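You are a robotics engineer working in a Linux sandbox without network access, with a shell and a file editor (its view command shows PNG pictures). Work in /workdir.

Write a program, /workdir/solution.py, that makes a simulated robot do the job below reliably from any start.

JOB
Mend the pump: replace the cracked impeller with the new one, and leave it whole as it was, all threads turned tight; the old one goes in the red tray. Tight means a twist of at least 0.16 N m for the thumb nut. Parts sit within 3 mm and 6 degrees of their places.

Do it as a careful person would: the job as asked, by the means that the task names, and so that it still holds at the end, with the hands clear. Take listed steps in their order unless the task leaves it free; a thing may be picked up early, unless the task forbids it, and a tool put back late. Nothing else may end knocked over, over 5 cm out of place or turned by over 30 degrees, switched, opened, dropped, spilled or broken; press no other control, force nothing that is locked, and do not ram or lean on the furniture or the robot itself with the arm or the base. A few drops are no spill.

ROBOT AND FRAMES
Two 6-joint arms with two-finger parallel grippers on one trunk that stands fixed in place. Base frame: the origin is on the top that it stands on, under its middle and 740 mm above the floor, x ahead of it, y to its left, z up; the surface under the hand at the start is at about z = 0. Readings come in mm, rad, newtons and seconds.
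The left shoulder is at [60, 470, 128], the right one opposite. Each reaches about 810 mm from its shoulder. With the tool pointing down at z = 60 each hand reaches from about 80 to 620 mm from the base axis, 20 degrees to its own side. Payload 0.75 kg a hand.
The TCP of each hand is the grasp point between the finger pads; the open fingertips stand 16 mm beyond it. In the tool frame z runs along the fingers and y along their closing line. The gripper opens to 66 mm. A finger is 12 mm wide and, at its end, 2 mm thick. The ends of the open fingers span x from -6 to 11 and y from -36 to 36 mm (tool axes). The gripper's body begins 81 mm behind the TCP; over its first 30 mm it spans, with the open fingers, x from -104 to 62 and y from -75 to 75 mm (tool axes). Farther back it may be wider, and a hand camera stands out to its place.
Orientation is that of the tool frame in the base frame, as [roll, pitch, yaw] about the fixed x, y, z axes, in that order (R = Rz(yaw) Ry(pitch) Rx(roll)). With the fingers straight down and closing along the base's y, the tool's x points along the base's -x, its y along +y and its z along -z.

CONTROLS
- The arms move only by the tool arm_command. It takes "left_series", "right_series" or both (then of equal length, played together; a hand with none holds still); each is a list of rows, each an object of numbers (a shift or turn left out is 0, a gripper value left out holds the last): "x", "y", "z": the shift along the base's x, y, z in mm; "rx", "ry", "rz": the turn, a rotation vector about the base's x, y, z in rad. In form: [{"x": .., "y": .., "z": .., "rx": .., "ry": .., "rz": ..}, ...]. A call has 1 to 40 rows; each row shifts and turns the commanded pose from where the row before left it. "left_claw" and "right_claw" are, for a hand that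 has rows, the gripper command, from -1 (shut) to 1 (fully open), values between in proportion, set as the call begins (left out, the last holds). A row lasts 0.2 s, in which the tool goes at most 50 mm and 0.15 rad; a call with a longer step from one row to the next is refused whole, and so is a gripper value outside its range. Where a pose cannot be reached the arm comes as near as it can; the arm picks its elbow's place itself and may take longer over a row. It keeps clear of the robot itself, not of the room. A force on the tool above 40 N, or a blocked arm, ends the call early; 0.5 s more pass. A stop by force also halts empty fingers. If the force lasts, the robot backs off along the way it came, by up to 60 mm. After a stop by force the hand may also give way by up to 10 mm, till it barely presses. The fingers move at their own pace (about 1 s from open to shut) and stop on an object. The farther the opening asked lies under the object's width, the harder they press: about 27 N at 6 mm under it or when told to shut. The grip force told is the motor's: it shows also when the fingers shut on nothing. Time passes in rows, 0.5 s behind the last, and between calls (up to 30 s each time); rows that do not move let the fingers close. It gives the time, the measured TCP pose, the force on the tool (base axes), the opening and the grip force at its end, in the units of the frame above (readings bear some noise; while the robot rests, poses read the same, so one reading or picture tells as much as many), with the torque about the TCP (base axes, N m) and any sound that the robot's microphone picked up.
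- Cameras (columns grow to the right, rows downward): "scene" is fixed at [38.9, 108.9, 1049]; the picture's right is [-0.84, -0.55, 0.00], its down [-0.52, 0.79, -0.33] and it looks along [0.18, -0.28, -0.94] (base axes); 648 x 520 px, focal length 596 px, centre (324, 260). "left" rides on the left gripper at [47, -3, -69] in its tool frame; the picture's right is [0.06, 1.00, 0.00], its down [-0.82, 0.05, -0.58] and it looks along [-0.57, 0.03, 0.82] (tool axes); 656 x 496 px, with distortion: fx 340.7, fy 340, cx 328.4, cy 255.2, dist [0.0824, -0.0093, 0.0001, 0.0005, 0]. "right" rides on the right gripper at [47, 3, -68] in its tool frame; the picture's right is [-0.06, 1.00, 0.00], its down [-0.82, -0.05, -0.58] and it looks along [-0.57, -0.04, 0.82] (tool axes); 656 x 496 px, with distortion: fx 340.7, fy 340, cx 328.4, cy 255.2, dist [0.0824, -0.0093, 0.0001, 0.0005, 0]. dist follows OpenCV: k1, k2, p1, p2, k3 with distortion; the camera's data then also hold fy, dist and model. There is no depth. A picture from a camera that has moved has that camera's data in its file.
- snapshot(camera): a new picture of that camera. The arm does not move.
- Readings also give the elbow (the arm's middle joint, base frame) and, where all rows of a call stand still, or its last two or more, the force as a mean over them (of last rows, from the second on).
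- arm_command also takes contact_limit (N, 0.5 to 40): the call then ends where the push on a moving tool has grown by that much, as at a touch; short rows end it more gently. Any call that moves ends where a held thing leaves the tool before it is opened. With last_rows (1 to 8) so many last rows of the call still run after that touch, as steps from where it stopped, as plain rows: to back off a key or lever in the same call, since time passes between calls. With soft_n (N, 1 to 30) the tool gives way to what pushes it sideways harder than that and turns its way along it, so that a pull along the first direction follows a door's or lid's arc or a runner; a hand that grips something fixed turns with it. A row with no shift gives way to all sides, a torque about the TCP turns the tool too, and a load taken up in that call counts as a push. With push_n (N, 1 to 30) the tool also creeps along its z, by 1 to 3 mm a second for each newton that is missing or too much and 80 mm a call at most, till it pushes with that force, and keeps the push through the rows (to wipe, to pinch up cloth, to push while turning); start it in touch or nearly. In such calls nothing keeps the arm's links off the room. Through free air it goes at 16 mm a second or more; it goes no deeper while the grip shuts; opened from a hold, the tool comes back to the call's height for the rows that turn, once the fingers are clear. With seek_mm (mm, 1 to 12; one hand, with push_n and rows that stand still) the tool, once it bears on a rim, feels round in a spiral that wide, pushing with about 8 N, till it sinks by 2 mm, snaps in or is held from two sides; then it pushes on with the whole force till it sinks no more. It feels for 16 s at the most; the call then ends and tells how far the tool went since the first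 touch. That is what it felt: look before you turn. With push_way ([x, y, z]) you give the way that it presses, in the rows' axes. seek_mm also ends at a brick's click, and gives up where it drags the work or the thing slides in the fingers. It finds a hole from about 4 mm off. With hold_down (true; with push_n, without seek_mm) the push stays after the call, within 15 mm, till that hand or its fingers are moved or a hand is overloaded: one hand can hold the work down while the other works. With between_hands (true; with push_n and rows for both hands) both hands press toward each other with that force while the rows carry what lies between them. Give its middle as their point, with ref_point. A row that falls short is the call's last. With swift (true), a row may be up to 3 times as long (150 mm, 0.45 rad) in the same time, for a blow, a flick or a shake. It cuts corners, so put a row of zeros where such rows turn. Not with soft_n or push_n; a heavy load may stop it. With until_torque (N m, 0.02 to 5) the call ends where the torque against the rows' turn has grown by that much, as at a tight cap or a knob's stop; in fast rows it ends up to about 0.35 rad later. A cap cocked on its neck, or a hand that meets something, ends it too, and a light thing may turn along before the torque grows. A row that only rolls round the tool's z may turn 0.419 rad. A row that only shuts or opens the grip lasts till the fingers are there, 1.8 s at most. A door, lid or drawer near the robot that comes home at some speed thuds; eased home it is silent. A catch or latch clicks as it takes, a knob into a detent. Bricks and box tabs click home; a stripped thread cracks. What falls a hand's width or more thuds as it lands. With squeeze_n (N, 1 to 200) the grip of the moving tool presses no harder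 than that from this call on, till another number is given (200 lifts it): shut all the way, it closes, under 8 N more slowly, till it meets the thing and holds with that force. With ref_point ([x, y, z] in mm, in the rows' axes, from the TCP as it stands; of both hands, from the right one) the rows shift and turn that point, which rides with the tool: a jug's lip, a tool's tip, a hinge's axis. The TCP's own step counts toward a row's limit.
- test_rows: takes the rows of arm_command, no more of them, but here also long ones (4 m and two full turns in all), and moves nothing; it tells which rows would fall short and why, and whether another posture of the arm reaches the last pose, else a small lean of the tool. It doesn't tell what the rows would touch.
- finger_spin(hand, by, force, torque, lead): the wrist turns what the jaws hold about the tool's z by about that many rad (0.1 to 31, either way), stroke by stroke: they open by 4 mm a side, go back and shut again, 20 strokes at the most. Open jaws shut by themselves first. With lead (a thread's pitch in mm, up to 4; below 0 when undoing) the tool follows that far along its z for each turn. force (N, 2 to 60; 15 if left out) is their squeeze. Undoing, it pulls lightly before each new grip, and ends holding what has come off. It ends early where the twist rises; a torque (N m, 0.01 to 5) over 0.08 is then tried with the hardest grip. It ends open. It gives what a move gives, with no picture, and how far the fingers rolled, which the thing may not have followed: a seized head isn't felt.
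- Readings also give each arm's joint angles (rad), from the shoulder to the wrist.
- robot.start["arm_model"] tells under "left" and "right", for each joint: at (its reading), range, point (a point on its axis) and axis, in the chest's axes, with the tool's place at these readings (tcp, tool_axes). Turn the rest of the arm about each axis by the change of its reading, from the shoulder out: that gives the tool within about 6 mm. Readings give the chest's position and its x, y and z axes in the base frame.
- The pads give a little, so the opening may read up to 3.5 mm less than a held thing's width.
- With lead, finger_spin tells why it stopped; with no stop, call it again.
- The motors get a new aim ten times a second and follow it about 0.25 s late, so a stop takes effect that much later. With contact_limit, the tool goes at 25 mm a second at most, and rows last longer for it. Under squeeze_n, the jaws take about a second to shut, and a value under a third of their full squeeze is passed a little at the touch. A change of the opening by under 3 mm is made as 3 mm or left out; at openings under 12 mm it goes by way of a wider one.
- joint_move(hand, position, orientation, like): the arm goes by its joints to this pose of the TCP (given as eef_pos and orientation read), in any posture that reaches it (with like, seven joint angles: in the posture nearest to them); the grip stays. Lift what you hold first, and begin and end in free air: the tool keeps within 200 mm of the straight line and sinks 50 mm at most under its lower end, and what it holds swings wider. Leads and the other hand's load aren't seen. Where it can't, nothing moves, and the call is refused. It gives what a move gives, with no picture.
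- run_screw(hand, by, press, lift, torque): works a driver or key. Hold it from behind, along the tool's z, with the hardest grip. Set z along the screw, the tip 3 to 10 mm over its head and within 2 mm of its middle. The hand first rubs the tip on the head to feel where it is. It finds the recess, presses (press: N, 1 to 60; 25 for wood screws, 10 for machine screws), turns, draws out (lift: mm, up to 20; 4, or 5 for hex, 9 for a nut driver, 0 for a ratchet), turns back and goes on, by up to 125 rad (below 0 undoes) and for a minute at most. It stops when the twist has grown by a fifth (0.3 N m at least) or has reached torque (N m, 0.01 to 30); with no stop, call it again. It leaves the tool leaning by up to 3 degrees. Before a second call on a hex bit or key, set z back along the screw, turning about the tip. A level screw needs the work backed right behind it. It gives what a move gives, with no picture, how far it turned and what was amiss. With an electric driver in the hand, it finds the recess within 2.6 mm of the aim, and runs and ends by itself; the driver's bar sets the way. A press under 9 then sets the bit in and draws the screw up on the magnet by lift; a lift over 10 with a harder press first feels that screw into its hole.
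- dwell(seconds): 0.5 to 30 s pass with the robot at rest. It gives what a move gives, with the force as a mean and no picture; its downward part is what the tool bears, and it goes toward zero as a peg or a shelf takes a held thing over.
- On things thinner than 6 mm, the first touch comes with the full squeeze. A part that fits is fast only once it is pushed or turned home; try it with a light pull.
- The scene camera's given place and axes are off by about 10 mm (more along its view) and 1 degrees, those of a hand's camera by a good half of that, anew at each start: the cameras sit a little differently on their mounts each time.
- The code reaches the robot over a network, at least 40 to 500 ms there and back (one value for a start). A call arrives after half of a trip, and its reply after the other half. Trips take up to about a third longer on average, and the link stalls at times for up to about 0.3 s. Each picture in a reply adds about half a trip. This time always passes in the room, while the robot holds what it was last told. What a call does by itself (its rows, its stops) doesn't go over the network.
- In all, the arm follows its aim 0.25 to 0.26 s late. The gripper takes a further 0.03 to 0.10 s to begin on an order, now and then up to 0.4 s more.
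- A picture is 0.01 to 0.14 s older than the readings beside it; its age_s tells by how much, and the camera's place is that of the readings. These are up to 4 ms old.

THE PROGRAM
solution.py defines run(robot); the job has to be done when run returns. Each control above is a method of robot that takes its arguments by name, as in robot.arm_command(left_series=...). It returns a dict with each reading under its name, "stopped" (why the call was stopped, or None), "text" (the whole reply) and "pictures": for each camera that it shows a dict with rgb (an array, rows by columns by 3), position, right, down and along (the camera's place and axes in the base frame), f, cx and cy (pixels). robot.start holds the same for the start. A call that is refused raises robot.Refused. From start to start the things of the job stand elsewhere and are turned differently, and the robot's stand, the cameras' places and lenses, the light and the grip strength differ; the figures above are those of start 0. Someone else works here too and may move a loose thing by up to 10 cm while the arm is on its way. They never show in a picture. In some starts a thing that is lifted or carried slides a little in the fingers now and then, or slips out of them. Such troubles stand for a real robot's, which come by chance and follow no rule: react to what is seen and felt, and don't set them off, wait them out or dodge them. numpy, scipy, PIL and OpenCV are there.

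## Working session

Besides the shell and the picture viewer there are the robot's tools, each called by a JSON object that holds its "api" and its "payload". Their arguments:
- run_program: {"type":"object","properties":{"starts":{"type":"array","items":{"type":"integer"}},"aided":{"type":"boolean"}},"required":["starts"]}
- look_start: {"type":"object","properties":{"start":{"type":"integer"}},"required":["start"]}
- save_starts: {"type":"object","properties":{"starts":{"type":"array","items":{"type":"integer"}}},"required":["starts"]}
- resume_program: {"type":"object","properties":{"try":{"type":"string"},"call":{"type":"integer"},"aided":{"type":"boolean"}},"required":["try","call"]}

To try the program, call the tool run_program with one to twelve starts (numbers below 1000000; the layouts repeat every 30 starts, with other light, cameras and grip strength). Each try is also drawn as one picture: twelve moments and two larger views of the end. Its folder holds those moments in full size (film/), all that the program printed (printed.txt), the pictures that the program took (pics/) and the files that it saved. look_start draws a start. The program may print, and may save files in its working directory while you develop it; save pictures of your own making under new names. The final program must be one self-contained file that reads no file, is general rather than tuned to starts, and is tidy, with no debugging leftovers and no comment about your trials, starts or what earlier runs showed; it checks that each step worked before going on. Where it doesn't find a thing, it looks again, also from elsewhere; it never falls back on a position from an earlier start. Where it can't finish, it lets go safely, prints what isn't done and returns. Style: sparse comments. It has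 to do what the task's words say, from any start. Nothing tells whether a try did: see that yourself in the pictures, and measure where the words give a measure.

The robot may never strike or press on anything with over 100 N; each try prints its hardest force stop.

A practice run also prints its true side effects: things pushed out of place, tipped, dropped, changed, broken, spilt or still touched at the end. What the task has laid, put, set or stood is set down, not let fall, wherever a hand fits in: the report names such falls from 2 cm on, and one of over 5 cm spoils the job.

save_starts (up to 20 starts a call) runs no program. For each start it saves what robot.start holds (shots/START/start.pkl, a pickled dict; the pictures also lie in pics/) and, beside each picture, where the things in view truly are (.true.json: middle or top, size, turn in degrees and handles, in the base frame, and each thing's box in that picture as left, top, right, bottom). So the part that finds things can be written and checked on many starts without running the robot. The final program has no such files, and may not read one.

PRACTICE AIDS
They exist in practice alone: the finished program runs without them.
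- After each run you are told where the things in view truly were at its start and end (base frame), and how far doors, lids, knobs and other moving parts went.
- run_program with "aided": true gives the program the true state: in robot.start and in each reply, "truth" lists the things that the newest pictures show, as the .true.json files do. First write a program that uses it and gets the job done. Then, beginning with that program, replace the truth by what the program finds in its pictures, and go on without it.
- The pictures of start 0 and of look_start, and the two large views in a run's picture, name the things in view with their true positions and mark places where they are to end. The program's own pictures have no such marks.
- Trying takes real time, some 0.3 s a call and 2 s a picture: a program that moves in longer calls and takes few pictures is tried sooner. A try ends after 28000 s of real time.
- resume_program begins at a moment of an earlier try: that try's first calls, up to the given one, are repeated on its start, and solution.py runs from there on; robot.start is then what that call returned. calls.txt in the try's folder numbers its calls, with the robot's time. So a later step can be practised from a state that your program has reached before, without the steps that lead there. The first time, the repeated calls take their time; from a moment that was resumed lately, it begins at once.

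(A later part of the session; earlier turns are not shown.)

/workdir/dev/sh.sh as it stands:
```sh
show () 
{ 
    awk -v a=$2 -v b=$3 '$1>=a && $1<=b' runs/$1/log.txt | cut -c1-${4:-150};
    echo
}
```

```bash
cd /workdir/dev && cat src/d_job.py | sed -n 420,912p
```

```text
            miss = arm.error(goal())
            if np.hypot(*miss[:2]) > 7:
                break
            arm.settle(goal(), side=1., lean=.02)
            if np.linalg.norm(miss[:3]) < 4:
                return arm.relax()
        raise Trouble(f'the hand does not get round the {part.name}')

    def grip(self, arm, part):
        if part is self.cap and part.fitted:
            arm.dip(-1)  # a hand that already strains upward cannot push the cap deeper as it shuts
        arm.open_to(0)
        self.epoch += part.fitted
        if abs(arm.opening - part.width) > 3:
            raise Trouble(f'the fingers missed the {part.name}')
        self.claim(arm, part)

    def claim(self, arm, part):
        hold = inv(arm.at()) @ upright(self.place(part))
        hold[:3, :3] = swing(hold[:3, 2], unit(hold[:3, 2] * [1, 0, 1])) @ hold[:3, :3]
        hold[1, 3] = 0
        arm.part, arm.hold, arm.grasp = part, hold, hold

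    def lift(self, arm, part):
        """Draw the gripped part straight up and make sure that it came, and nothing else."""
        gripped, pump, part.T = arm.at(), self.pump, self.place(part)
        if not part.fitted:
            arm.move(raised(gripped, 25), 35)
            return self.check_hold(arm, arm.picture())
        if part is self.cap:
            arm.dip(-18, pace=50)
        else:
            arm.move(raised(gripped, max(part.entry + HOVER - part.rise, 0)), 35, free=False)
        for pulls in range(7 if self.stuck is part else 3):
            if pulls:
                arm.dip(-7)
            self.epoch += 1
            picture = arm.picture()
            self.check_hold(arm, picture)
            try:
                self.look(arm, part, picture, also=[arm.at() @ inv(gripped) @ pump])
            except Trouble:
                break
            if self.pump[2, 3] > 5 or tilt(self.pump) > .07:
                break
            if self.held_rise(arm) > part.entry + 1:
                part.fitted = False
                return
        self.pump, self.stuck = pump, part
        arm.relax()
        arm.move(gripped, 20, free=False)
        self.release(arm)
        raise Trouble(f'the {part.name} does not come off the pump')

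    def seat_lean(self, arm, part):
        """How far the hand has to lean to hold a part over its seat."""
        return arm.lean_for(arm.facing(apply(self.pump @ part.seat, UP * (part.entry + HOVER + part.grip))))[0]

    def reach_for(self, arm, part):
        """Grip a part in a way that suits its place on the pump."""
        roll, lean = 0., 0. if part.plumb else self.seat_lean(arm, part)
        if part is self.cover and not part.fitted:
            turned = yaw(part.T) - arm.heading(part.T[:3, 3]) - yaw(self.pump) + arm.heading(self.pump[:3, 3])
            roll = wrap(self.cover_roll(arm, self.pump, 0.) + turned)
            roll -= np.pi * np.sign(roll) * (abs(roll) > 2.4)
        self.approach(arm, part, roll, lean)
        self.grip(arm, part)

    def hold_down(self, arm):
        """Press the pump to the table with one finger, laid on its rim next to the stud."""
        self.clear_for(arm)
        self.find_pump(arm)
        frame, away = pose(self.pump[:3, 3], rz(arm.heading(self.pump[:3, 3]))), np.sign(arm.shoulder[1])
        stud = away * min((apply(inv(frame) @ self.pump, nut.seat[:3, 3]) for nut in self.nuts), key=lambda p: p[0])[1]
        aside = np.clip(stud - 9 if stud > -10 else stud + 29, -15, 15)
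        p = apply(frame, [-np.sqrt(22 ** 2 - aside ** 2) - 10, away * (aside + 34), 87])
        T = arm.facing(p, 0., HOLDING_LEAN)
        arm.travel(raised(T, 30), 170, **arm.jaws(66))
        arm.move(raised(T, 6))
        arm.dip(8)
        self.press(arm, 26, 14)

    def pull_cap(self, arm):
        """Pull the cap off while the other hand holds the pump down."""
        helper = self.other(arm)
        try:
            self.hold_down(helper)
            self.approach(arm, self.cap, 0., PULLING_LEAN)
            self.grip(arm, self.cap)
            self.lift(arm, self.cap)
        finally:
            helper.relax()
            helper.move(helper.at() @ pose([-8, 0, -70]), free=False)
            helper.rest()

    def take(self, arm, part):
        if part is self.cap is self.stuck and part.fitted:
            self.pull_cap(arm)
        elif arm.part is not part:
            (self.unscrew if part.fitted and part in self.nuts else self.reach_for)(arm, part)
            self.lift(arm, part)

    def release(self, arm):
        part, arm.part = arm.part, None
        part.T = arm.at() @ arm.hold
        arm.relax()
        arm.open_to(part.width + 13)

    def carry(self, arm, spot, height):
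        """Bring the held part over a spot; returns the picture that shows it still in the hand."""
        roll = np.clip(arm.q[ROLL], -1.6, 1.6) if arm.part is self.cover else 0.
        arm.travel(arm.within_reach(self.holding(arm, raised(spot, height), roll)), self.cruise(arm))
        picture = arm.picture()
        self.check_hold(arm, picture)
        return picture

    def lower(self, arm, T):
        """Go down to T, and on until the held part bears on the ground."""
        arm.move(raised(T, 8))
        touch = arm.push + 3.5
        arm.move(raised(T, -1), 25, free=False)
        self.press(arm, touch, 4)

    def set_down(self, arm, spot):
        part = arm.part
        self.lower(arm, self.holding(arm, spot, arm.roll_of(arm.at())))
        self.release(arm)
        part.floor = spot[2, 3]
        arm.move(raised(arm.at(), 35))
        if not self.locate(arm, part):
            raise Trouble(f'the {part.name} does not stand where it was put')

    def park(self, arm, *takers):
        for _ in range(4):
            spot = self.free_spot([arm, *takers], arm.part)
            self.chart(self.carry(arm, spot, 70), 2)
            if self.room(arm.part).flat[far(spot).argmin()] > 12:
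                return self.set_down(arm, spot)
        raise Trouble(f'there is no room for the {arm.part.name}')

    def held_rise(self, arm):
        return (inv(self.pump @ arm.part.seat) @ arm.at() @ arm.hold)[2, 3]

    def insert(self, arm, part):
        """Start the held part on its shaft or studs."""
        entry = part.entry

        def goal(rise, aside=(0, 0, 0)):
            T = pose(arm.at()[:3, :3] @ aside) @ self.pump @ raised(part.seat, rise)
            return self.holding(arm, T, None if part is self.cover else 0.)

        arm.travel(arm.within_reach(goal(entry + 25)), self.cruise(arm))
        for aside in ((0, 0, 0), (0, 0, 0), (1.5, 0, 0), (-1.5, 0, 0), (0, 1.3, 0), (0, -1.3, 0)):
            for _ in range(4):
                self.look(arm, part)
                poised, tip = arm.poised(goal(entry, aside), HOVER), arm.hold[:3, 3]
                miss = arm.error(poised, tip)
                if np.hypot(*miss[:2]) < .9 and abs(miss[2]) < 3.5 and abs(miss[3:5]).max() < .025:
                    break
                if np.linalg.norm(miss[:3]) > 8:
                    arm.move(poised, 45)
                arm.settle(poised, tip, side=.7, height=3, lean=.02, spin=.01 if part is self.cover else .1)
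            self.epoch += 1
            touch = max(arm.push, 0) + 7
            arm.dip(self.held_rise(arm) - entry + 2)
            for _ in range(8):
                if self.held_rise(arm) < entry - 5 or arm.push > touch:
                    break
                arm.dip(3)
            self.look(arm, part)
            if self.held_rise(arm) < entry - 4:
                part.fitted, part.rise = True, self.held_rise(arm)
                return
            arm.move(goal(entry + HOVER + 3), 35, free=False)
        raise Trouble(f'the {part.name} does not go on')

    def press(self, arm, force, most):
        for _ in range(most):
            if arm.push > force:
                return
            arm.dip(np.clip((force + 1 - arm.push) / 1.6, 2, 5))

    def holds(self, arm):
        """A light pull tells whether the cap holds."""
        height = arm.at()[2, 3]
        arm.relax()
        for _ in range(6):
            arm.dip(-1.5)
            if arm.push < -5 or arm.at()[2, 3] > height + 3.5:
                break
        fast = arm.push < -5
        self.press(arm, 7, 8)
        return fast

    def push_home(self, arm, part):
        if self.held_rise(arm) > 6:
            arm.move(raised(arm.at(), -self.held_rise(arm)), 25, free=False)
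        self.press(arm, 15 if part is self.cap else 7, 8)
        if part is self.cap and self.sounds[-1:] != ['snap']:
            self.press(arm, 26, 10)
            if self.sounds[-1:] != ['snap'] and not self.holds(arm):
                raise Trouble('the cap does not click on')
        part.rise = self.held_rise(arm)
        if part.rise > 4 and part is not self.cap:
            self.lift(arm, part)
            raise Trouble(f'the {part.name} sticks')
        part.rise = 0.
        self.release(arm)
        arm.move(raised(arm.at(), 25), 45)
        rise = self.measure(self.look(arm, part), part, [0, 3, 6, 9])
        if rise is None or rise > (5.5 if part is self.new else 3):
            raise Trouble(f'the {part.name} is not on its seat')

    # ---- fallen parts

    def cramped(self, part):
        return part is not self.cover and not part.fitted and apart(part.T, self.pump) < 112

    def tipping_spot(self, arm, part):
        """A place with room for the hand to lean to either side."""
        room, sideways = np.float32(self.room(part)), unit(GRID - arm.shoulder[:2]) @ [[0, 1], [-1, 0]]
        cells = [(GRID + d * sideways - GRID[0, 0])[..., ::-1] / CELL for d in (-110, -55, 0, 55, 110)]
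        score = np.min([Picture.sample(room, cell) for cell in cells], 0).clip(max=60) - .04 * far(part.T)
        score += .4 * np.min([far(self.pump)] + [far(other.T) for other in self.loose(part)], 0).clip(max=180)
        score[(abs(far(pose(arm.shoulder)) - 385) > 85) | (room < 30) | ~self.bench()] = -np.inf
        return best_cell(score)

    def slanted(self, arm, part, way, lean):
        """Tool axes that lean that way and close across the part's axis, with the camera's side low if it can be."""
        z = np.sin(lean) * unit(way * [1, 1, 0]) - np.cos(lean) * UP
        y = unit(np.cross(part.T[:3, 2], z))
        R = np.column_stack([np.cross(y, z), y, z])
        return min(R, R @ rz(np.pi), key=lambda R: abs(arm.roll_of(pose(part.T[:3, 3], R))) + 2 * R[2, 0])

    def shift(self, arm, part, grasp, drop):
        """Take a part with the tool's axes as grasp; put it down with the pads over drop, and the axes as that."""
        def goal(back):
            return pose(apply(part.T, UP * part.pinches[part.stance()]) + 2.5 * UP, grasp) @ pose(-PAD - UP * back)

        axis, part.stances = part.T[:3, 2], [part.stance()]
        arm.travel(goal(100 if self.cramped(part) else 60), self.cruise(arm), **arm.jaws(2 * part.radius + 12))
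        for back in (25, 0):
            expected = goal(back)
            self.sight(arm, part)
            if part.T[:3, 2] @ axis < 0:
                return
            if apart(goal(back), expected) > 15:
                raise Trouble(f'the {part.name} is not where it was')
            arm.move(goal(back), 25, contact_limit=14)
            arm.settle(goal(back), side=1.5, tries=3)
        arm.relax()
        hold, drop = inv(arm.at()) @ part.T, drop @ pose(-PAD)
        drop = raised(drop, -apply(drop @ hold, part.corners)[:, 2].min())
        arm.ik(drop, arm.q)
        arm.open_to(0)
        if arm.opening < 10:
            raise Trouble(f'the fingers missed the {part.name}')
        arm.travel(raised(drop, 40), 70 if apart(drop, arm.at()) < 60 else self.top() + 50)
        self.lower(arm, drop)
        part.T, part.floor = arm.at() @ hold, 0.
        arm.relax()
        arm.open_to(arm.opening + 14)
        arm.move(arm.at() @ pose(-50 * UP), 40)

    def stand_up(self, part):
        """Bring a stray part to where there is room. A fallen one is laid across the arm's way, then tipped up."""
        wrist = part.T[:3, 3] + 110 * self.cramped(part) * unit((part.T - self.pump)[:3, 3])
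        seat, spot = (self.pump @ part.seat)[:3, 3], None
        arm = min(self.arms, key=lambda arm: arm.distance(seat) + 10 * max(arm.distance(wrist) - 550, 0))
        self.clear_for(arm)
        for _ in range(8):
            part.stances = list(part.pinches)
            self.view(arm, part.T[:3, 3], self.cruise(arm) if self.cramped(part) else 85)
            self.sight(arm, part)
            p, axis, tipped = part.T[:3, 3], part.T[:3, 2], tilt(part.T)
            if tipped < .3 and not self.cramped(part):
                part.stances = [0.]
                return
            outward = unit((p - arm.shoulder) * [1, 1, 0])
            way = unit(-axis * [1, 1, 0]) if .3 < tipped < 2.8 else np.cross(UP, outward)
            askew = np.arctan(way @ outward / np.cross(way, outward)[2])
            if spot is not None and apart(part.T, spot) < 50 and abs(askew) < .5:
                grasp = self.slanted(arm, part, way, TIPPING_LEAN)
                drop = pose(spot[:3, 3], turn(np.cross(UP, way) * min(tipped, 1.4)) @ grasp)
            else:
                way, lean = (self.pump[:3, 3] - p, .45) if self.cramped(part) else (outward, .1)
                grasp, spot = self.slanted(arm, part, way, lean), self.tipping_spot(arm, part)
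                drop = pose(spot[:3, 3], rz(arm.heading(spot[:3, 3]) - arm.heading(p) - askew) @ grasp)
            self.shift(arm, part, grasp, drop)
        raise Trouble(f'the {part.name} does not stand up')

    # ---- threads

    def sweep(self, arm, nut):
        """The range of roll for strokes; next to the trunk the hand's long side must not face it."""
        p = self.place(nut)[:3, 3]
        if np.hypot(*(p - arm.shift)[:2]) > 130:
            return -ROLL_LIMIT, ROLL_LIMIT
        inward = wrap(np.arctan2(-p[1], -p[0]) - arm.heading(p) - arm.offset[ROLL])
        return (inward + .7, ROLL_LIMIT) if inward < 0 else (-ROLL_LIMIT, inward - .7)

    def regrip(self, arm, nut, roll):
        arm.roll_to(roll, wait=2, **arm.jaws(nut.width + 10))
        self.epoch += 1
        self.sight(arm, nut)
        goal = self.grip_pose(arm, nut, arm.roll_of(arm.at()))
        miss = arm.error(goal)
        if np.linalg.norm(miss[:3]) > 8:
            raise Trouble('the pump has moved under the hand')
        if np.hypot(*miss[:2]) > 1.5 or abs(miss[2]) > 2.5 or abs(miss[3:5]).max() > .04:
            arm.settle(goal, side=1., spin=.5)
            arm.relax()

    def stroke(self, arm, nut, to, **options):
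        start = arm.q[ROLL]
        arm.roll_to(to, **options)
        if abs(arm.opening - nut.width) > 3:
            raise Trouble('the fingers lost the thumb nut')
        nut.rise = np.clip(nut.rise + (arm.q[ROLL] - start) / (2 * np.pi) * PITCH, 0, THREAD)

    def bear_down(self, arm, force=11):
        """Hold the pump to the table through the gripped nut, so that it does not turn along."""
        arm.open_to(0)
        self.press(arm, force, 4)

    def unscrew(self, arm, nut):
        low, high = self.sweep(arm, nut)
        self.approach(arm, nut, low + arm.offset[ROLL])
        if nut.rise < 1:
            self.bear_down(arm)
            self.stroke(arm, nut, low + 1., pace=.12)
            arm.relax()
        for _ in range(int(100 / (high - low))):
            self.stroke(arm, nut, high, wait=2, **arm.jaws(nut.width - 7))
            if nut.rise >= THREAD:
                gripped = arm.at()
                arm.move(raised(gripped, 5), 20, free=False)
                rise = self.measure(self.look(arm, nut), nut, [THREAD, THREAD + 3, THREAD + 6])
                if rise is not None and rise > THREAD + 1.2:
                    nut.rise = rise
                    return self.claim(arm, nut)
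                arm.move(gripped, 20, free=False)
                arm.relax()
            self.regrip(arm, nut, low)
        raise Trouble('the thumb nut does not come off')

    def tighten(self, arm, nut, low):
        """Turn on by short steps, feeling the twist; tells whether the nut got tight before the stroke's end."""
        self.bear_down(arm)
        while arm.aim[ROLL] > low + .1:
            step = .4 if arm.twist < .1 else np.clip((TIGHT + .03 - arm.twist) / NUT_STIFFNESS, .08, .25)
            self.stroke(arm, nut, max(arm.aim[ROLL] - step, low), pace=.2)
            if arm.twist > TIGHT:
                return True
            self.press(arm, 7, 2)
        arm.relax()
        return False

    def screw(self, arm, nut):
        """Run a nut down its stud and tighten it."""
        low, high = self.sweep(arm, nut)
        for _ in range(int(110 / (high - low))):
            self.regrip(arm, nut, high)
            easy = (nut.rise - .45) / PITCH * 2 * np.pi
            if easy > .5:
                self.bear_down(arm, 7)
                self.stroke(arm, nut, max(high - easy, low))
                arm.relax()
            if easy < high - low - 2 and self.tighten(arm, nut, low):
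                nut.rise = 0.
                return print(f'Thumb nut tightened with {arm.twist:.2f} N m.')
        raise Trouble('the thumb nut does not get tight')

    # ---- steps

    def arm_for(self, action, part):
        for arm in self.arms:
            if arm.part is part:
                return arm
        if action == 'discard':
            self.find_tray(self.arms)
        if not part.fitted and part.T is None:
            self.search(part)
        ends = [self.place(part), self.tray if action == 'discard' else self.pump @ part.seat]
        return min(self.arms, key=lambda arm: max(arm.distance(T[:3, 3]) for T in ends))

    def take_off(self, arm, part):
        self.take(arm, part)
        self.park(arm)

    def discard(self, arm, part):
        self.take(arm, part)
        self.find_tray([arm])
        self.carry(arm, self.tray, 45)
        self.set_down(arm, raised(self.tray, TRAY_FLOOR))

    def fit(self, arm, part):
        if not part.fitted:
            self.take(arm, part)
            if part.plumb and self.seat_lean(arm, part) > self.seat_lean(self.other(arm), part) + .03:
                self.park(arm, self.other(arm))
                arm.rest()
                return self.fit(self.other(arm), part)
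            self.insert(arm, part)
        elif part in self.nuts:
            self.approach(arm, part, self.sweep(arm, part)[1] + arm.offset[ROLL])
        else:
            self.reach_for(arm, part)
        if part not in self.nuts:
            return self.push_home(arm, part)
        if arm.part:
            self.press(arm, 6, 4)
            arm.part, part.rise = None, THREAD
            self.stroke(arm, part, self.sweep(arm, part)[0])
            arm.relax()
        self.screw(arm, part)
        arm.relax()
        arm.open_to(part.width + 10)
        arm.move(raised(arm.at(), 35), 45)
        rise = self.measure(self.look(arm, part), part, [0, 2, 4])
        if rise is None or rise > 1.5:
            part.rise = rise or 0.
            raise Trouble('the thumb nut is not down on the cover')

    def back_off(self, arm):
        """Get clear, keeping hold of a loose part only."""
        part = arm.part
        if part and (part.fitted or abs(arm.opening - part.width) > 4):
            arm.part, part.T = None, arm.at() @ arm.hold
        arm.relax()
        if not arm.part and arm.squeeze > 5:
            arm.open_to(max(arm.opening + 10, 24))
        arm.move(arm.within_reach(raised(arm.at(), max(self.cruise(arm) - arm.at()[2, 3], 10))), 50, free=False)
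        if arm.adrift:
            arm.jump(arm.q)

    def recover(self, part):
        """After a trouble: get clear, then find the pump and the part anew."""
        busy = [arm for arm in self.arms if not arm.resting]
        for arm in busy:
            self.back_off(arm)
        self.missing = None if any(arm.part for arm in self.arms) else part
        self.find_pump((busy or self.arms)[0])
        if self.missing:
            self.check_seat(part)
            if not part.fitted:
                part.stances = list(part.pinches)
                self.search(part)
                self.stand_up(part)

    def persist(self, task, attempt):
        for again in range(TRIES):
            try:
                return attempt(again)
            except (Trouble, self.robot.Refused) as trouble:
                print(f'Trouble: {trouble}.')
        raise Trouble(f'could not {task}')

    def perform(self, action, part):
        def attempt(again):
            if again:
                self.recover(part)
            arm = self.arm_for(action, part)
            self.clear_for(arm)
            getattr(self, action.replace(' ', '_'))(arm, part)

        self.persist(f'{action} the {part.name}', attempt)

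    def work(self):
        self.persist('find the pump', lambda again: self.survey())
        while self.todo:
            self.perform(*self.todo[0])
            del self.todo[0]

    def withdraw(self):
        """Put down whatever is held and take the hands away."""
        for arm in self.arms:
            if self.todo and self.pump is not None and not arm.resting:
                with suppress(Trouble, self.robot.Refused):
                    self.back_off(arm)
                    if arm.part:
                        self.park(arm)
            with suppress(Trouble, self.robot.Refused):
                arm.rest()


def run(robot):
    job = Job(robot)
    try:
        job.work()
    except (Trouble, robot.Refused) as trouble:
        print(f'Stopped: {trouble}. Not done:', ', '.join(f'{action} the {part.name}' for action, part in job.todo))
    job.withdraw()
```

```bash
cd /workdir/dev && cat src/c_arm.py
```

```text
# ---------------------------------------------------------------- arms

JOINTS = [0, 1, 3, 4, 5, 6]
SHOULDER, ROLL = 1, 5
SAG = np.radians([0, -.55, -.3, 0, -.1, 0])
FRICTION = np.radians([.17, 1.1, .55, .38, .38, .28])
SCATTER = np.radians([.07, .15, .17, .2, .13, .15])
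ROLL_LIMIT = 2.8
STRETCH = 575.
PAD = np.array([0., 0., 10.])


def tool_pose(reply, side):
    return pose(reply[side + '_eef_pos'], Rotation.from_euler('xyz', reply[side + '_orientation']).as_matrix())


class Arm:
    """One arm, steered in joint space with its sag, friction and reading errors allowed for."""

    def __init__(self, robot, side, sounds):
        start, model = robot.start, robot.start['arm_model'][side]
        chest = pose(start['chest position'], np.transpose(start['chest axes']))
        self.robot, self.side, self.sounds = robot, side, sounds
        self.signs = np.r_[np.ones(5), -np.sign(np.dot(model['axis'][-1], model['tool_axes'][2]))]
        self.zero, self.limits = np.array(model['at'])[JOINTS] * self.signs, np.array(model['range'])[JOINTS]
        self.points = apply(chest, np.array(model['point'])[JOINTS])
        self.axes = unit(np.array(model['axis'])[JOINTS] @ chest[:3, :3].T) * self.signs[:, None]
        self.home = chest @ pose(model['tcp'], Rotation.from_matrix(np.transpose(model['tool_axes'])).as_matrix())
        self.shoulder = self.points[SHOULDER]
        self.wrist = apply(inv(self.home), self.points[4])
        self.offset, self.shift, self.sights = np.zeros(6), np.zeros(3), []
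        self.lag = np.c_[SAG, FRICTION]
        self.doubt = np.array([np.diag([.3 * f, .2 * f]) ** 2 for f in FRICTION])
        self.read(start)
        self.aim = self.q.copy()
        self.camera = inv(tool_pose(start, side)) @ Picture(start['pictures'][side]).pose
        self.part = self.hold = self.grasp = None
        self.resting = self.adrift = False

    def fk(self, q):
        T, axes, points = np.eye(4), np.zeros((6, 3)), np.zeros((6, 3))
        for i, R in enumerate(turn(self.axes * (q - self.zero)[:, None])):
            axes[i], points[i] = T[:3, :3] @ self.axes[i], apply(T, self.points[i])
            T = T @ pose(self.points[i] - R @ self.points[i], R)
        T = T @ self.home
        return T, np.r_[np.cross(axes, T[:3, 3] - points).T, axes.T]

    def at(self, q=None):
        return pose(self.shift) @ self.fk((self.q if q is None else q) + self.offset)[0]

    def jacobian(self, q, point):
        T, J = self.fk(q + self.offset)
        J[:3] += np.cross(J[3:].T, T[:3, :3] @ point).T
        return J

    def ik(self, T, q):
        weight = np.array([1, 1, 1, 200, 200, 200.])
        for _ in range(40):
            F, J = self.fk(q + self.offset)
            miss, J = gap(T, pose(self.shift) @ F) * weight, J * weight[:, None]
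            d = np.linalg.solve(J.T @ J + 4 * np.eye(6), J.T @ miss)
            q = q + d * min(1, .3 / max(abs(d).max(), 1e-9))
            if abs(d).max() < 1e-5:
                break
        if np.linalg.norm(miss) > 1 or (q < self.limits[:, 0] + .04).any() or (q > self.limits[:, 1] - .04).any():
            raise Trouble(f'the {self.side} hand cannot reach {np.round(T[:3, 3])}')
        return q

    def read(self, reply):
        q = np.array(reply[self.side + '_joint angles'])[JOINTS] * self.signs
        T, J = self.fk(q)
        weight = np.array([1, 1, 1, 300, 300, 300.])
        J, miss = J * weight[:, None], gap(tool_pose(reply, self.side), T) * weight
        self.q = q + np.linalg.solve(J.T @ J + 1e4 * np.eye(6), J.T @ miss)
        self.opening, self.push = reply[self.side + '_opening'], reply[self.side + '_wrist_force'][2]
        self.squeeze, self.twist = reply[self.side + '_grasp_force'], reply[self.side + '_torque'][2]
        self.listen(reply)

    def listen(self, reply):
        self.sounds += re.findall(r'\b(pop|snap)\b', reply['text'])

    def heading(self, p):
        return np.arctan2(*(p - self.shift - self.shoulder)[1::-1])

    def distance(self, p):
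        return np.hypot(*(p - self.shoulder)[:2])

    def roll_of(self, T):
        return wrap(yaw(T @ pose(R=DOWN)) - self.heading(T[:3, 3]))

    def facing(self, p, roll=0., lean=0.):
        """The tool at p, pointing down but for an outward lean."""
        return pose(p, rz(self.heading(np.array(p))) @ turn([0, -lean, 0]) @ rz(roll) @ DOWN)

    def lean_for(self, T):
        outward = np.cross(unit((T[:3, 3] - self.shoulder) * [1, 1, 0]), UP)
        for lean in np.arange(0, .9, .02):
            leaning = pose(T[:3, 3], turn(outward * lean) @ T[:3, :3])
            if np.linalg.norm(apply(leaning, self.wrist) - self.shift - self.shoulder) < STRETCH:
                break
        return lean, leaning

    def within_reach(self, T):
        return self.lean_for(T)[1]

    def send(self, aims, **options):
        rows, last = [], self.aim
        for aim in aims:
            d = gap(self.fk(aim)[0], self.fk(last)[0])
            most = .41 if abs(aim - last)[:ROLL].max() < 1e-9 else .147
            n = int(max(np.linalg.norm(d[:3]) / 49, np.linalg.norm(d[3:]) / most)) + 1
            rows += [dict(zip(('x', 'y', 'z', 'rx', 'ry', 'rz'), (d / n).tolist()))] * n
            last = aim
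        for i in range(0, len(rows), 40):
            reply = self.robot.arm_command(**{self.side + '_series': rows[i:i + 40]}, **options)
            if reply['stopped']:
                break
        self.read(reply)
        self.aim, self.resting = last.copy(), False
        if reply['stopped'] or 'out of reach' in reply['text']:
            self.aim, self.adrift = self.q.copy(), True
            raise Trouble(f'the {self.side} arm was stopped')

    def follow(self, path, free=True, rest=0, **options):
        """Go through joint poses, leading each joint by its friction; free moves refine that lead."""
        path = np.r_[[self.q], path]
        steps, sag, friction = np.diff(path, axis=0), *self.lag.T
        way = np.zeros_like(steps)
        for j in range(6):
            side, k = np.clip((self.aim - self.q - sag)[j] / friction[j], -1, 1), 0
            while k < len(steps):
                end = k + 1
                while end < len(steps) and steps[end, j] * steps[k, j] >= 0 and (steps[k, j] or not steps[end, j]):
                    end += 1
                run = steps[k:end, j].sum()
                side = np.sign(run) if abs(run) > .4 * SCATTER[j] else side
                way[k:end, j], k = side, end
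        aims = list(path[1:] + sag + way * friction)
        self.send(aims + aims[-1:] * rest, **options)
        free = free and not self.adrift and abs(self.push) < 5
        for j in np.flatnonzero(free * (abs(way[-1]) == 1) * (abs(self.q - path[0]) > 2 * SCATTER)):
            self.doubt[j, 0, 0] += (.03 * FRICTION[j] * (1 + 8 * abs(self.q - path[0])[:3].sum())) ** 2
            h, miss = np.array([1, way[-1, j]]), path[-1, j] - self.q[j]
            spread = np.sqrt(h @ self.doubt[j] @ h + 2 * SCATTER[j] ** 2)
            gain = self.doubt[j] @ h / spread ** 2
            self.lag[j] += gain * np.clip(miss, -2.2 * spread, 2.2 * spread)
            self.doubt[j] -= np.outer(gain, h @ self.doubt[j])

    def line(self, T, q, speed):
        """Joint poses along an eased straight line, bent round the trunk where it would pass too near."""
        start = self.at(q)
        ends = np.array([start[:3, 3], T[:3, 3]])
        first, last = (rz(-self.heading(A[:3, 3])) @ A[:3, :3] for A in (start, T))
        spin = Rotation.from_matrix(last @ first.T).as_rotvec()
        clear = min(*np.hypot(*ends[:, :2].T), 160.)
        n = int(1.25 * max(np.linalg.norm(ends[1] - ends[0]) / (.2 * speed), np.linalg.norm(spin) / .11)) + 2
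        path = []
        for t in np.arange(1, n + 1) / n:
            t -= .6 * np.sin(2 * np.pi * t) / (2 * np.pi)
            p = [1 - t, t] @ ends
            p[:2] *= max(clear / np.hypot(*p[:2]), 1)
            q = self.ik(pose(p, rz(self.heading(p)) @ turn(t * spin) @ first), q)
            path.append(q)
        return path

    def move(self, T, speed=60., **options):
        self.follow(self.line(T, self.q, speed), **options)

    def travel(self, T, height, **options):
        """Go up to that height, roll, cross over and come down to T."""
        here, path = self.at(), [self.q]
        if here[2, 3] < height - 5:
            path += self.line(self.within_reach(raised(here, height - here[2, 3])), self.q, 140.)
        roll = self.roll_of(T) - self.roll_of(self.at(path[-1]))
        if abs(roll) > .5:
            n = int(abs(roll) / .38) + 1
            path += [path[-1] + np.eye(6)[ROLL] * roll * k / n for k in range(1, n + 1)]
        if T[2, 3] < height - 5:
            path += self.line(self.within_reach(raised(T, height - T[2, 3])), path[-1], 110. if self.part else 200.)
        self.follow(path[1:] + self.line(T, path[-1], 140.), rest=1, **options)

    def error(self, T, point=PAD):
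        return gap(T @ pose(point), self.at() @ pose(point))

    def settle(self, T, point=PAD, side=.8, height=2., lean=.025, spin=.05, tries=8):
        """Correct the pose by small steps, each with the few joints that help most."""
        allowed, stuck = np.array([side, side, height, lean, lean, spin]), np.zeros(6)
        for _ in range(tries):
            miss = self.error(T, point) / allowed
            if np.hypot(*miss[:2]) < 1 and abs(miss[2:]).max() < 1:
                return
            J, plans = self.jacobian(self.q, point) / allowed[:, None], []
            for use in list(itertools.product((False, True), repeat=6))[1:]:
                use, d = np.array(use), np.zeros(6)
                d[use] = np.linalg.lstsq(J[:, use], miss, rcond=None)[0]
                plans.append((((miss - J @ d) ** 2).sum() + .6 * ((J * SCATTER)[:, use] ** 2).sum(), d))
            start, d = self.q, min(plans, key=lambda plan: plan[0])[1]
            d += stuck * (stuck * d > 0)
            n = int(abs(d).max() / .014) + 1
            self.follow(start + d * np.arange(1, n + 1)[:, None] / n)
            stuck = .5 * d * (abs(self.q - start) < .3 * abs(d))

    def shoulder_turn(self, q, dz):
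        return np.eye(6)[SHOULDER] * dz / self.jacobian(q, PAD)[2, SHOULDER]

    def dip(self, dz, pace=4):
        """Sink or press by the shoulder alone, so that no other joint slips."""
        down = self.shoulder_turn(self.q, -dz)
        slack = self.q[SHOULDER] + self.lag[SHOULDER] @ [1, np.sign(down[SHOULDER])] - self.aim[SHOULDER]
        taut = self.aim + np.eye(6)[SHOULDER] * slack * (slack * down[SHOULDER] > 0)
        n = int(abs(dz) / pace) + 1
        self.send([taut + down * k / n for k in range(1, n + 1)])

    def poised(self, T, dz):
        """The pose from which a dip of dz ends at T."""
        q = self.ik(T, self.q)
        return self.at(q + self.shoulder_turn(q, dz))

    def relax(self):
        slack = self.q + self.lag[:, 0]
        n = int(np.linalg.norm(gap(self.fk(slack)[0], self.fk(self.aim)[0])[:3]) / 12) + 1
        self.send(np.linspace(self.aim, slack, n + 1)[1:])

    def jaws(self, width):
        return {self.side + '_claw': float(np.clip(width / 33 - 1, -1, 1))}

    def open_to(self, width):
        self.send([self.aim] * 4, **self.jaws(width))

    def roll_to(self, angle, pace=.41, wait=0, **options):
        n = int(abs(angle - self.aim[ROLL]) / pace) + 1
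        step = np.eye(6)[ROLL] * (angle - self.aim[ROLL]) / n
        self.send([self.aim] * wait + [self.aim + k * step for k in range(1, n + 1)], **options)

    def jump(self, q):
        """Go to joint angles q; unlike rows, this leaves no doubt where the motors are aimed."""
        T, like = self.fk(q)[0], np.insert(q * self.signs, 2, 0)
        self.read(self.robot.joint_move(hand=self.side, position=T[:3, 3].tolist(), like=like.tolist(),
                                        orientation=Rotation.from_matrix(T[:3, :3]).as_euler('xyz').tolist()))
        self.aim, self.adrift = q.copy(), False

    def rest(self):
        if not self.resting:
            T = self.facing([self.shoulder[0] + 170, .94 * self.shoulder[1], 260])
            self.jump(self.ik(T, np.radians([10, -34, 115, 0, 100, 0])))
            self.resting = True

    def picture(self):
        reply = self.robot.snapshot(camera=self.side)
        self.listen(reply)
        picture = Picture(reply['pictures'][self.side])
        picture.joints = self.q
        return self.place(picture)

    def place(self, picture):
        picture.pose = self.at() @ self.camera
        picture.screen = moved(fingers(self.opening, 64.), inv(self.camera))
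        if self.part:
            picture.screen += moved(self.part.shape, inv(self.camera) @ self.hold)
        return picture

    def calibrate(self, picture):
        """Find how the camera sits on the hand from the outline of the fingers."""
        tool, shape, picture.screen = self.at(), fingers(self.opening), []
        guesses = picture.seek(shape, [pose(picture.pose[:3, 2] * d) @ tool for d in (-12, -6, 0, 6, 12)], 50, 3)
        score, T = picture.best(shape, guesses, (8, 8, 8, .008, .008, .008), pose(), (16, 8, 4, 3))
        if score > .7:
            self.camera = inv(T) @ picture.pose
        self.place(picture)
        return score

    def learn(self, epoch, T):
        """Estimate the joints' reading errors: the pump, seen at T, stands level and still on the table."""
        if self.sights and abs(self.q - self.sights[-1][1]).max() < .04:
            return
        self.sights = self.sights[-40:] + [(epoch, self.q, inv(self.at()) @ T)]
        for _ in range(3):
            H = np.eye(6) / np.radians(2.5) ** 2
            g, before = -H @ self.offset, None
            for epoch, q, seen in self.sights:
                T, J = self.at(q) @ seen, self.jacobian(q, seen[:3, 3])
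                e = np.r_[T[:3, 3], -T[1, 2], T[0, 2], yaw(T)]
                terms = [(J[2:5], e[2:5], np.array([1.2, .006, .006]))]
                if before and before[0] == epoch:
                    change = np.r_[(e - before[2])[:2], wrap(e[5] - before[2][5])]
                    terms.append(((J - before[1])[[0, 1, 5]], change, np.array([1., 1., .006])))
                before = epoch, J, e
                for A, r, sigma in terms:
                    A, r = A / sigma[:, None], r / sigma
                    weight = 1 / (1 + r @ r / 30)
                    H, g = H + weight * A.T @ A, g - weight * A.T @ r
            self.offset = self.offset + np.linalg.solve(H, g)
```

```bash
cd /workdir/dev && . ./sh.sh; cd /workdir; show 057_start144 100 151 170; cd dev; cat dev_*.py 2>/dev/null | head -5; ls; cat build.py
```

```text
100  209    move [200.2  49.1 122.5] err [-0.1  0.  -1.5  0.3  0.  -0.4] push -1.9
101  209    look l sc 0.53 [169.9  92.1  -0.6] yaw -55.1 tilt 0.0 tcp [200.4  49.1 124.1] drain_p[171,96,49]/-54/0
101  209    measure thumb nut sc 0.53 12.4 believed 6.20 thumb_n[323,41,16]/-111/0 thumb_n[198,50,106]/26/1
101  209   lift
102  210    move [200.4  49.1 132.2] err [-0.   0.8 -0.9  0.   0.  -0. ] push -2.1
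103  210    check_hold sc 0.53 hold [-0.4  0.1 34.3] tilt 0.2 op 25.3 thumb_n[323,41,16]/-111/0 thumb_n[198,50,115]/26/1
103  210    check_hold sc 0.53 hold [-0.4  0.1 34.3] tilt 0.2 op 25.3 thumb_n[323,41,16]/-111/0 thumb_n[198,50,115]/26/1
103  210    look l sc 0.67 [169.7  92.   -1. ] yaw -55.1 tilt 0.1 tcp [200.4  48.4 133.1] drain_p[171,96,49]/-54/0
103  210   spot [256. 416.]
103  210   carry
104  220    travel [255.7 416.  104.3] err [ 0.   0.4 -1.5  0.4  0.7 -0.1] push 2.4
105  220    check_hold sc 0.67 hold [-0.4  0.1 34.3] tilt 0.4 op 25.3 thumb_n[323,41,16]/-111/0 thumb_n[252,415,87]/-75/1
105  220   set_down
106  222    move [255.8 416.   42.3] err [-0.1 -1.6  0.5 -0.2  0.2 -0.1] push 1.8
107  223    move [255.8 416.   33.3] err [ 0.9  0.4 -1.7 -0.1 -0.1 -0.3] push 19.8
107  223   release
110  228    move [255.1 415.6  70.1] err [-1.6  0.4 -2.8  0.2  0.6  0. ] push -2.8
111  228    match thumb nut [254.3 416.   -0.5] yaw -157 tilt 0 sc 0.77 share 1.00 thumb_n[323,41,16]/-111/0 thumb_n[250,416,16]/-71/0
111  228 == take off cover
111  228   approach
112  234    travel [169.8  92.  173. ] err [-1.9  0.5  3.5 -0.5 -0.1 -0. ] push -1.5
113  234    look l sc 0.77 [169.8  90.6  -0.2] yaw -55.1 tilt 0.0 tcp [171.7  91.4 169.5] drain_p[171,96,49]/-54/0
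113  234    measure cover sc 0.77 -0.03 believed 0.00 pump_co[167,93,100]/-54/0
114  236    move [169.8  90.6 152.8] err [ 0.7 -0.8  0.1 -0.4 -0.1  0.1] push 1.0
115  238    move [169.8  90.6 128.8] err [ 0.7 -0.6  2.1 -0.1 -0.  -0.3] push 1.4
116  238    look l sc 0.72 [169.1  90.3   0. ] yaw -55.2 tilt 0.1 tcp [169.1  91.1 126.7] drain_p[171,96,49]/-54/0
116  238    measure cover sc 0.72 -0.02 believed 0.00 pump_co[167,93,100]/-54/0
120  242    settle 4 [ 0.1 -0.9  2.3 -0.1 -0.  -0.4] -> [0.5 0.  0.  0.7 0.3 0. ]
121  243   grip
122  244   lift
123  246    move [168.9  90.5 155.5] err [-0.  -0.1  0.7 -0.1 -0.  -0. ] push -1.9
124  246    check_hold sc 0.72 hold [ 0.4 -0.5 57. ] tilt -0.1 op 20.7 pump_co[167,93,126]/-54/0
124  246    check_hold sc 0.72 hold [ 0.4 -0.5 57. ] tilt -0.1 op 20.7 pump_co[167,93,126]/-54/0
124  246    look l sc 0.80 [169.8  90.4  -2. ] yaw -55.1 tilt 0.0 tcp [169.   90.7 155. ] drain_p[171,96,49]/-54/0
124  246   spot [428. 432.]
124  246   carry
125  254    travel [427.9 431.7 127. ] err [ 0.3  0.9 -0.5 -0.1  0.2 -0.1] push 0.9
126  254    check_hold sc 0.80 hold [ 0.7 -0.5 56.9] tilt -0.5 op 20.7 pump_co[424,430,100]/16/0
126  254   set_down
127  256    move [428.  431.7  64.9] err [ 0.5  0.4  0.3 -0.1 -0.1  0.1] push 1.4
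128  258    move [428.  431.7  55.9] err [ 0.1  0.8  0.4 -0.  -0.   0.1] push 7.0
128  258   release
131  262    move [428.1 430.9  90.6] err [-1.5  0.2 -0.3  0.  -0.1 -0. ] push -2.0
132  262    match cover [428.1 431.8  -1.3] yaw 15 tilt 0 sc 0.95 share 0.22 pump_co[424,431,28]/16/0
132  262 == take off shaft cap
132  262   approach
133  268    travel [169.9  90.4 154. ] err [-1.2 -0.3 -0.3 -0.2  0.5  0.2] push -1.0
134  268    look l sc 0.77 [170.2  90.4   0.1] yaw -55.2 tilt 0.0 tcp [170.9  90.6 154.3] drain_p[171,96,49]/-54/0
134  268    measure shaft cap sc 0.77 0.85 believed 0.00 shaft_c[167,93,96]/-54/0
135  270    move [170.2  90.4 135.1] err [ 0.  -0.7  1.6 -0.1 -0.  -0.1] push 1.3
136  272    move [170.2  90.4 111.1] err [ 0.1 -1.4  1.  -0.1 -0.  -0.1] push 1.2
137  272    look l sc 0.77 [169.9  90.1   0.3] yaw -55.2 tilt 0.0 tcp [170.   91.8 110.1] drain_p[171,96,49]/-54/0
137  272    measure shaft cap sc 0.77 -0.44 believed 0.00 shaft_c[167,93,96]/-54/0
138  273    settle 1 [-0.2 -1.7  1.2 -0.1 -0.1 -0.2] -> [ 0.6 -0.2  0.3  0.5 -0.2  0.1]
139  274   grip
140  275    dip -1.0 z 111.4 push -0.5 op 26.9
141  277 !! arm_command ['heard: pop']
141  277   lift
142  278    dip -18.0 z 129.2 push -1.6 op 13.6
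143  278    check_hold sc 0.77 hold [-1.2  0.1 23.3] tilt -0.2 op 13.6 shaft_c[167,91,113]/-54/3
143  278    check_hold sc 0.77 hold [-1.2  0.1 23.3] tilt -0.2 op 13.6 shaft_c[167,91,113]/-54/3
143  278    look l sc 0.74 [169.8  90.3   0.2] yaw -55.3 tilt 0.0 tcp [169.4  90.7 129.3] drain_p[171,96,49]/-54/0
143  278   spot [324. 104.]
143  278   carry
144  281    travel [323.1 105.   93.3] err [-1.8 -1.9  0.9 -0.3  0.3 -0.2] push 1.4
145  281    check_hold sc 0.74 hold [-1.5  0.1 23.6] tilt -0.1 op 13.6 shaft_c[323,108,77]/-34/1
145  281   set_down
146  284    move [323.  105.2  31.6] err [ 1.7  1.   0.   0.2 -0.1 -0.1] push 1.5
147  285    move [323.  105.2  22.6] err [ 0.3 -0.3  0.9 -0.2 -0.   0. ] push 3.0
148  286    dip 2.0 z 21.6 push 9.2 op 13.6
148  286   release
151  291    move [322.8 105.5  56.8] err [-0.6  0.5  2.7 -0.2 -0.2 -0. ] push -1.9

T21.pkl
__pycache__
a.png
an1.py
an10.py
an11.py
an12.py
an13.py
an14.py
an15.py
an16.py
an2.py
an20.py
an21.py
an22.py
an23.py
an24.py
an25.py
an26.py
an27.py
an28.py
an29.py
an3.py
an30.py
an31.py
an32.pkl
an32.py
an33.py
an34.py
an35.py
an36.py
an37.py
an38.py
an39.py
an4.py
an40.py
an5.py
an6.py
an7.py
an8.py
an9.py
arm.py
b.png
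ba.py
build.py
ed.py
fing.py
fing2.py
fing3.py
harness.py
head.py
kin.py
lv.py
main.py
model0.py
model1.py
par.pkl
par1.pkl
plan.json
pv.py
rec.py
s1.png
sh.sh
sheet.py
solution_045.py
solution_055.py
solution_056.py
src
src_045
src_055
src_056
tab.py
turns.py
vis.py
x1.py
x2.py
x3.py
x4.py
x5.py
zoom.py
import sys,glob
src=''.join(open(f).read() for f in sorted(glob.glob('/workdir/dev/src/*.py')))
open('/workdir/dev/main.py','w').write(src)
mode=sys.argv[1] if len(sys.argv)>1 else 'none'
if mode=='clean': open('/workdir/solution.py','w').write(src)
elif mode=='dev':
    open('/workdir/solution.py','w').write("import sys\nsys.path.insert(0,'/workdir/dev')\nimport harness\ndef run(robot): harness.run(robot,%s)\n"%','.join(sys.argv[2:]))
```

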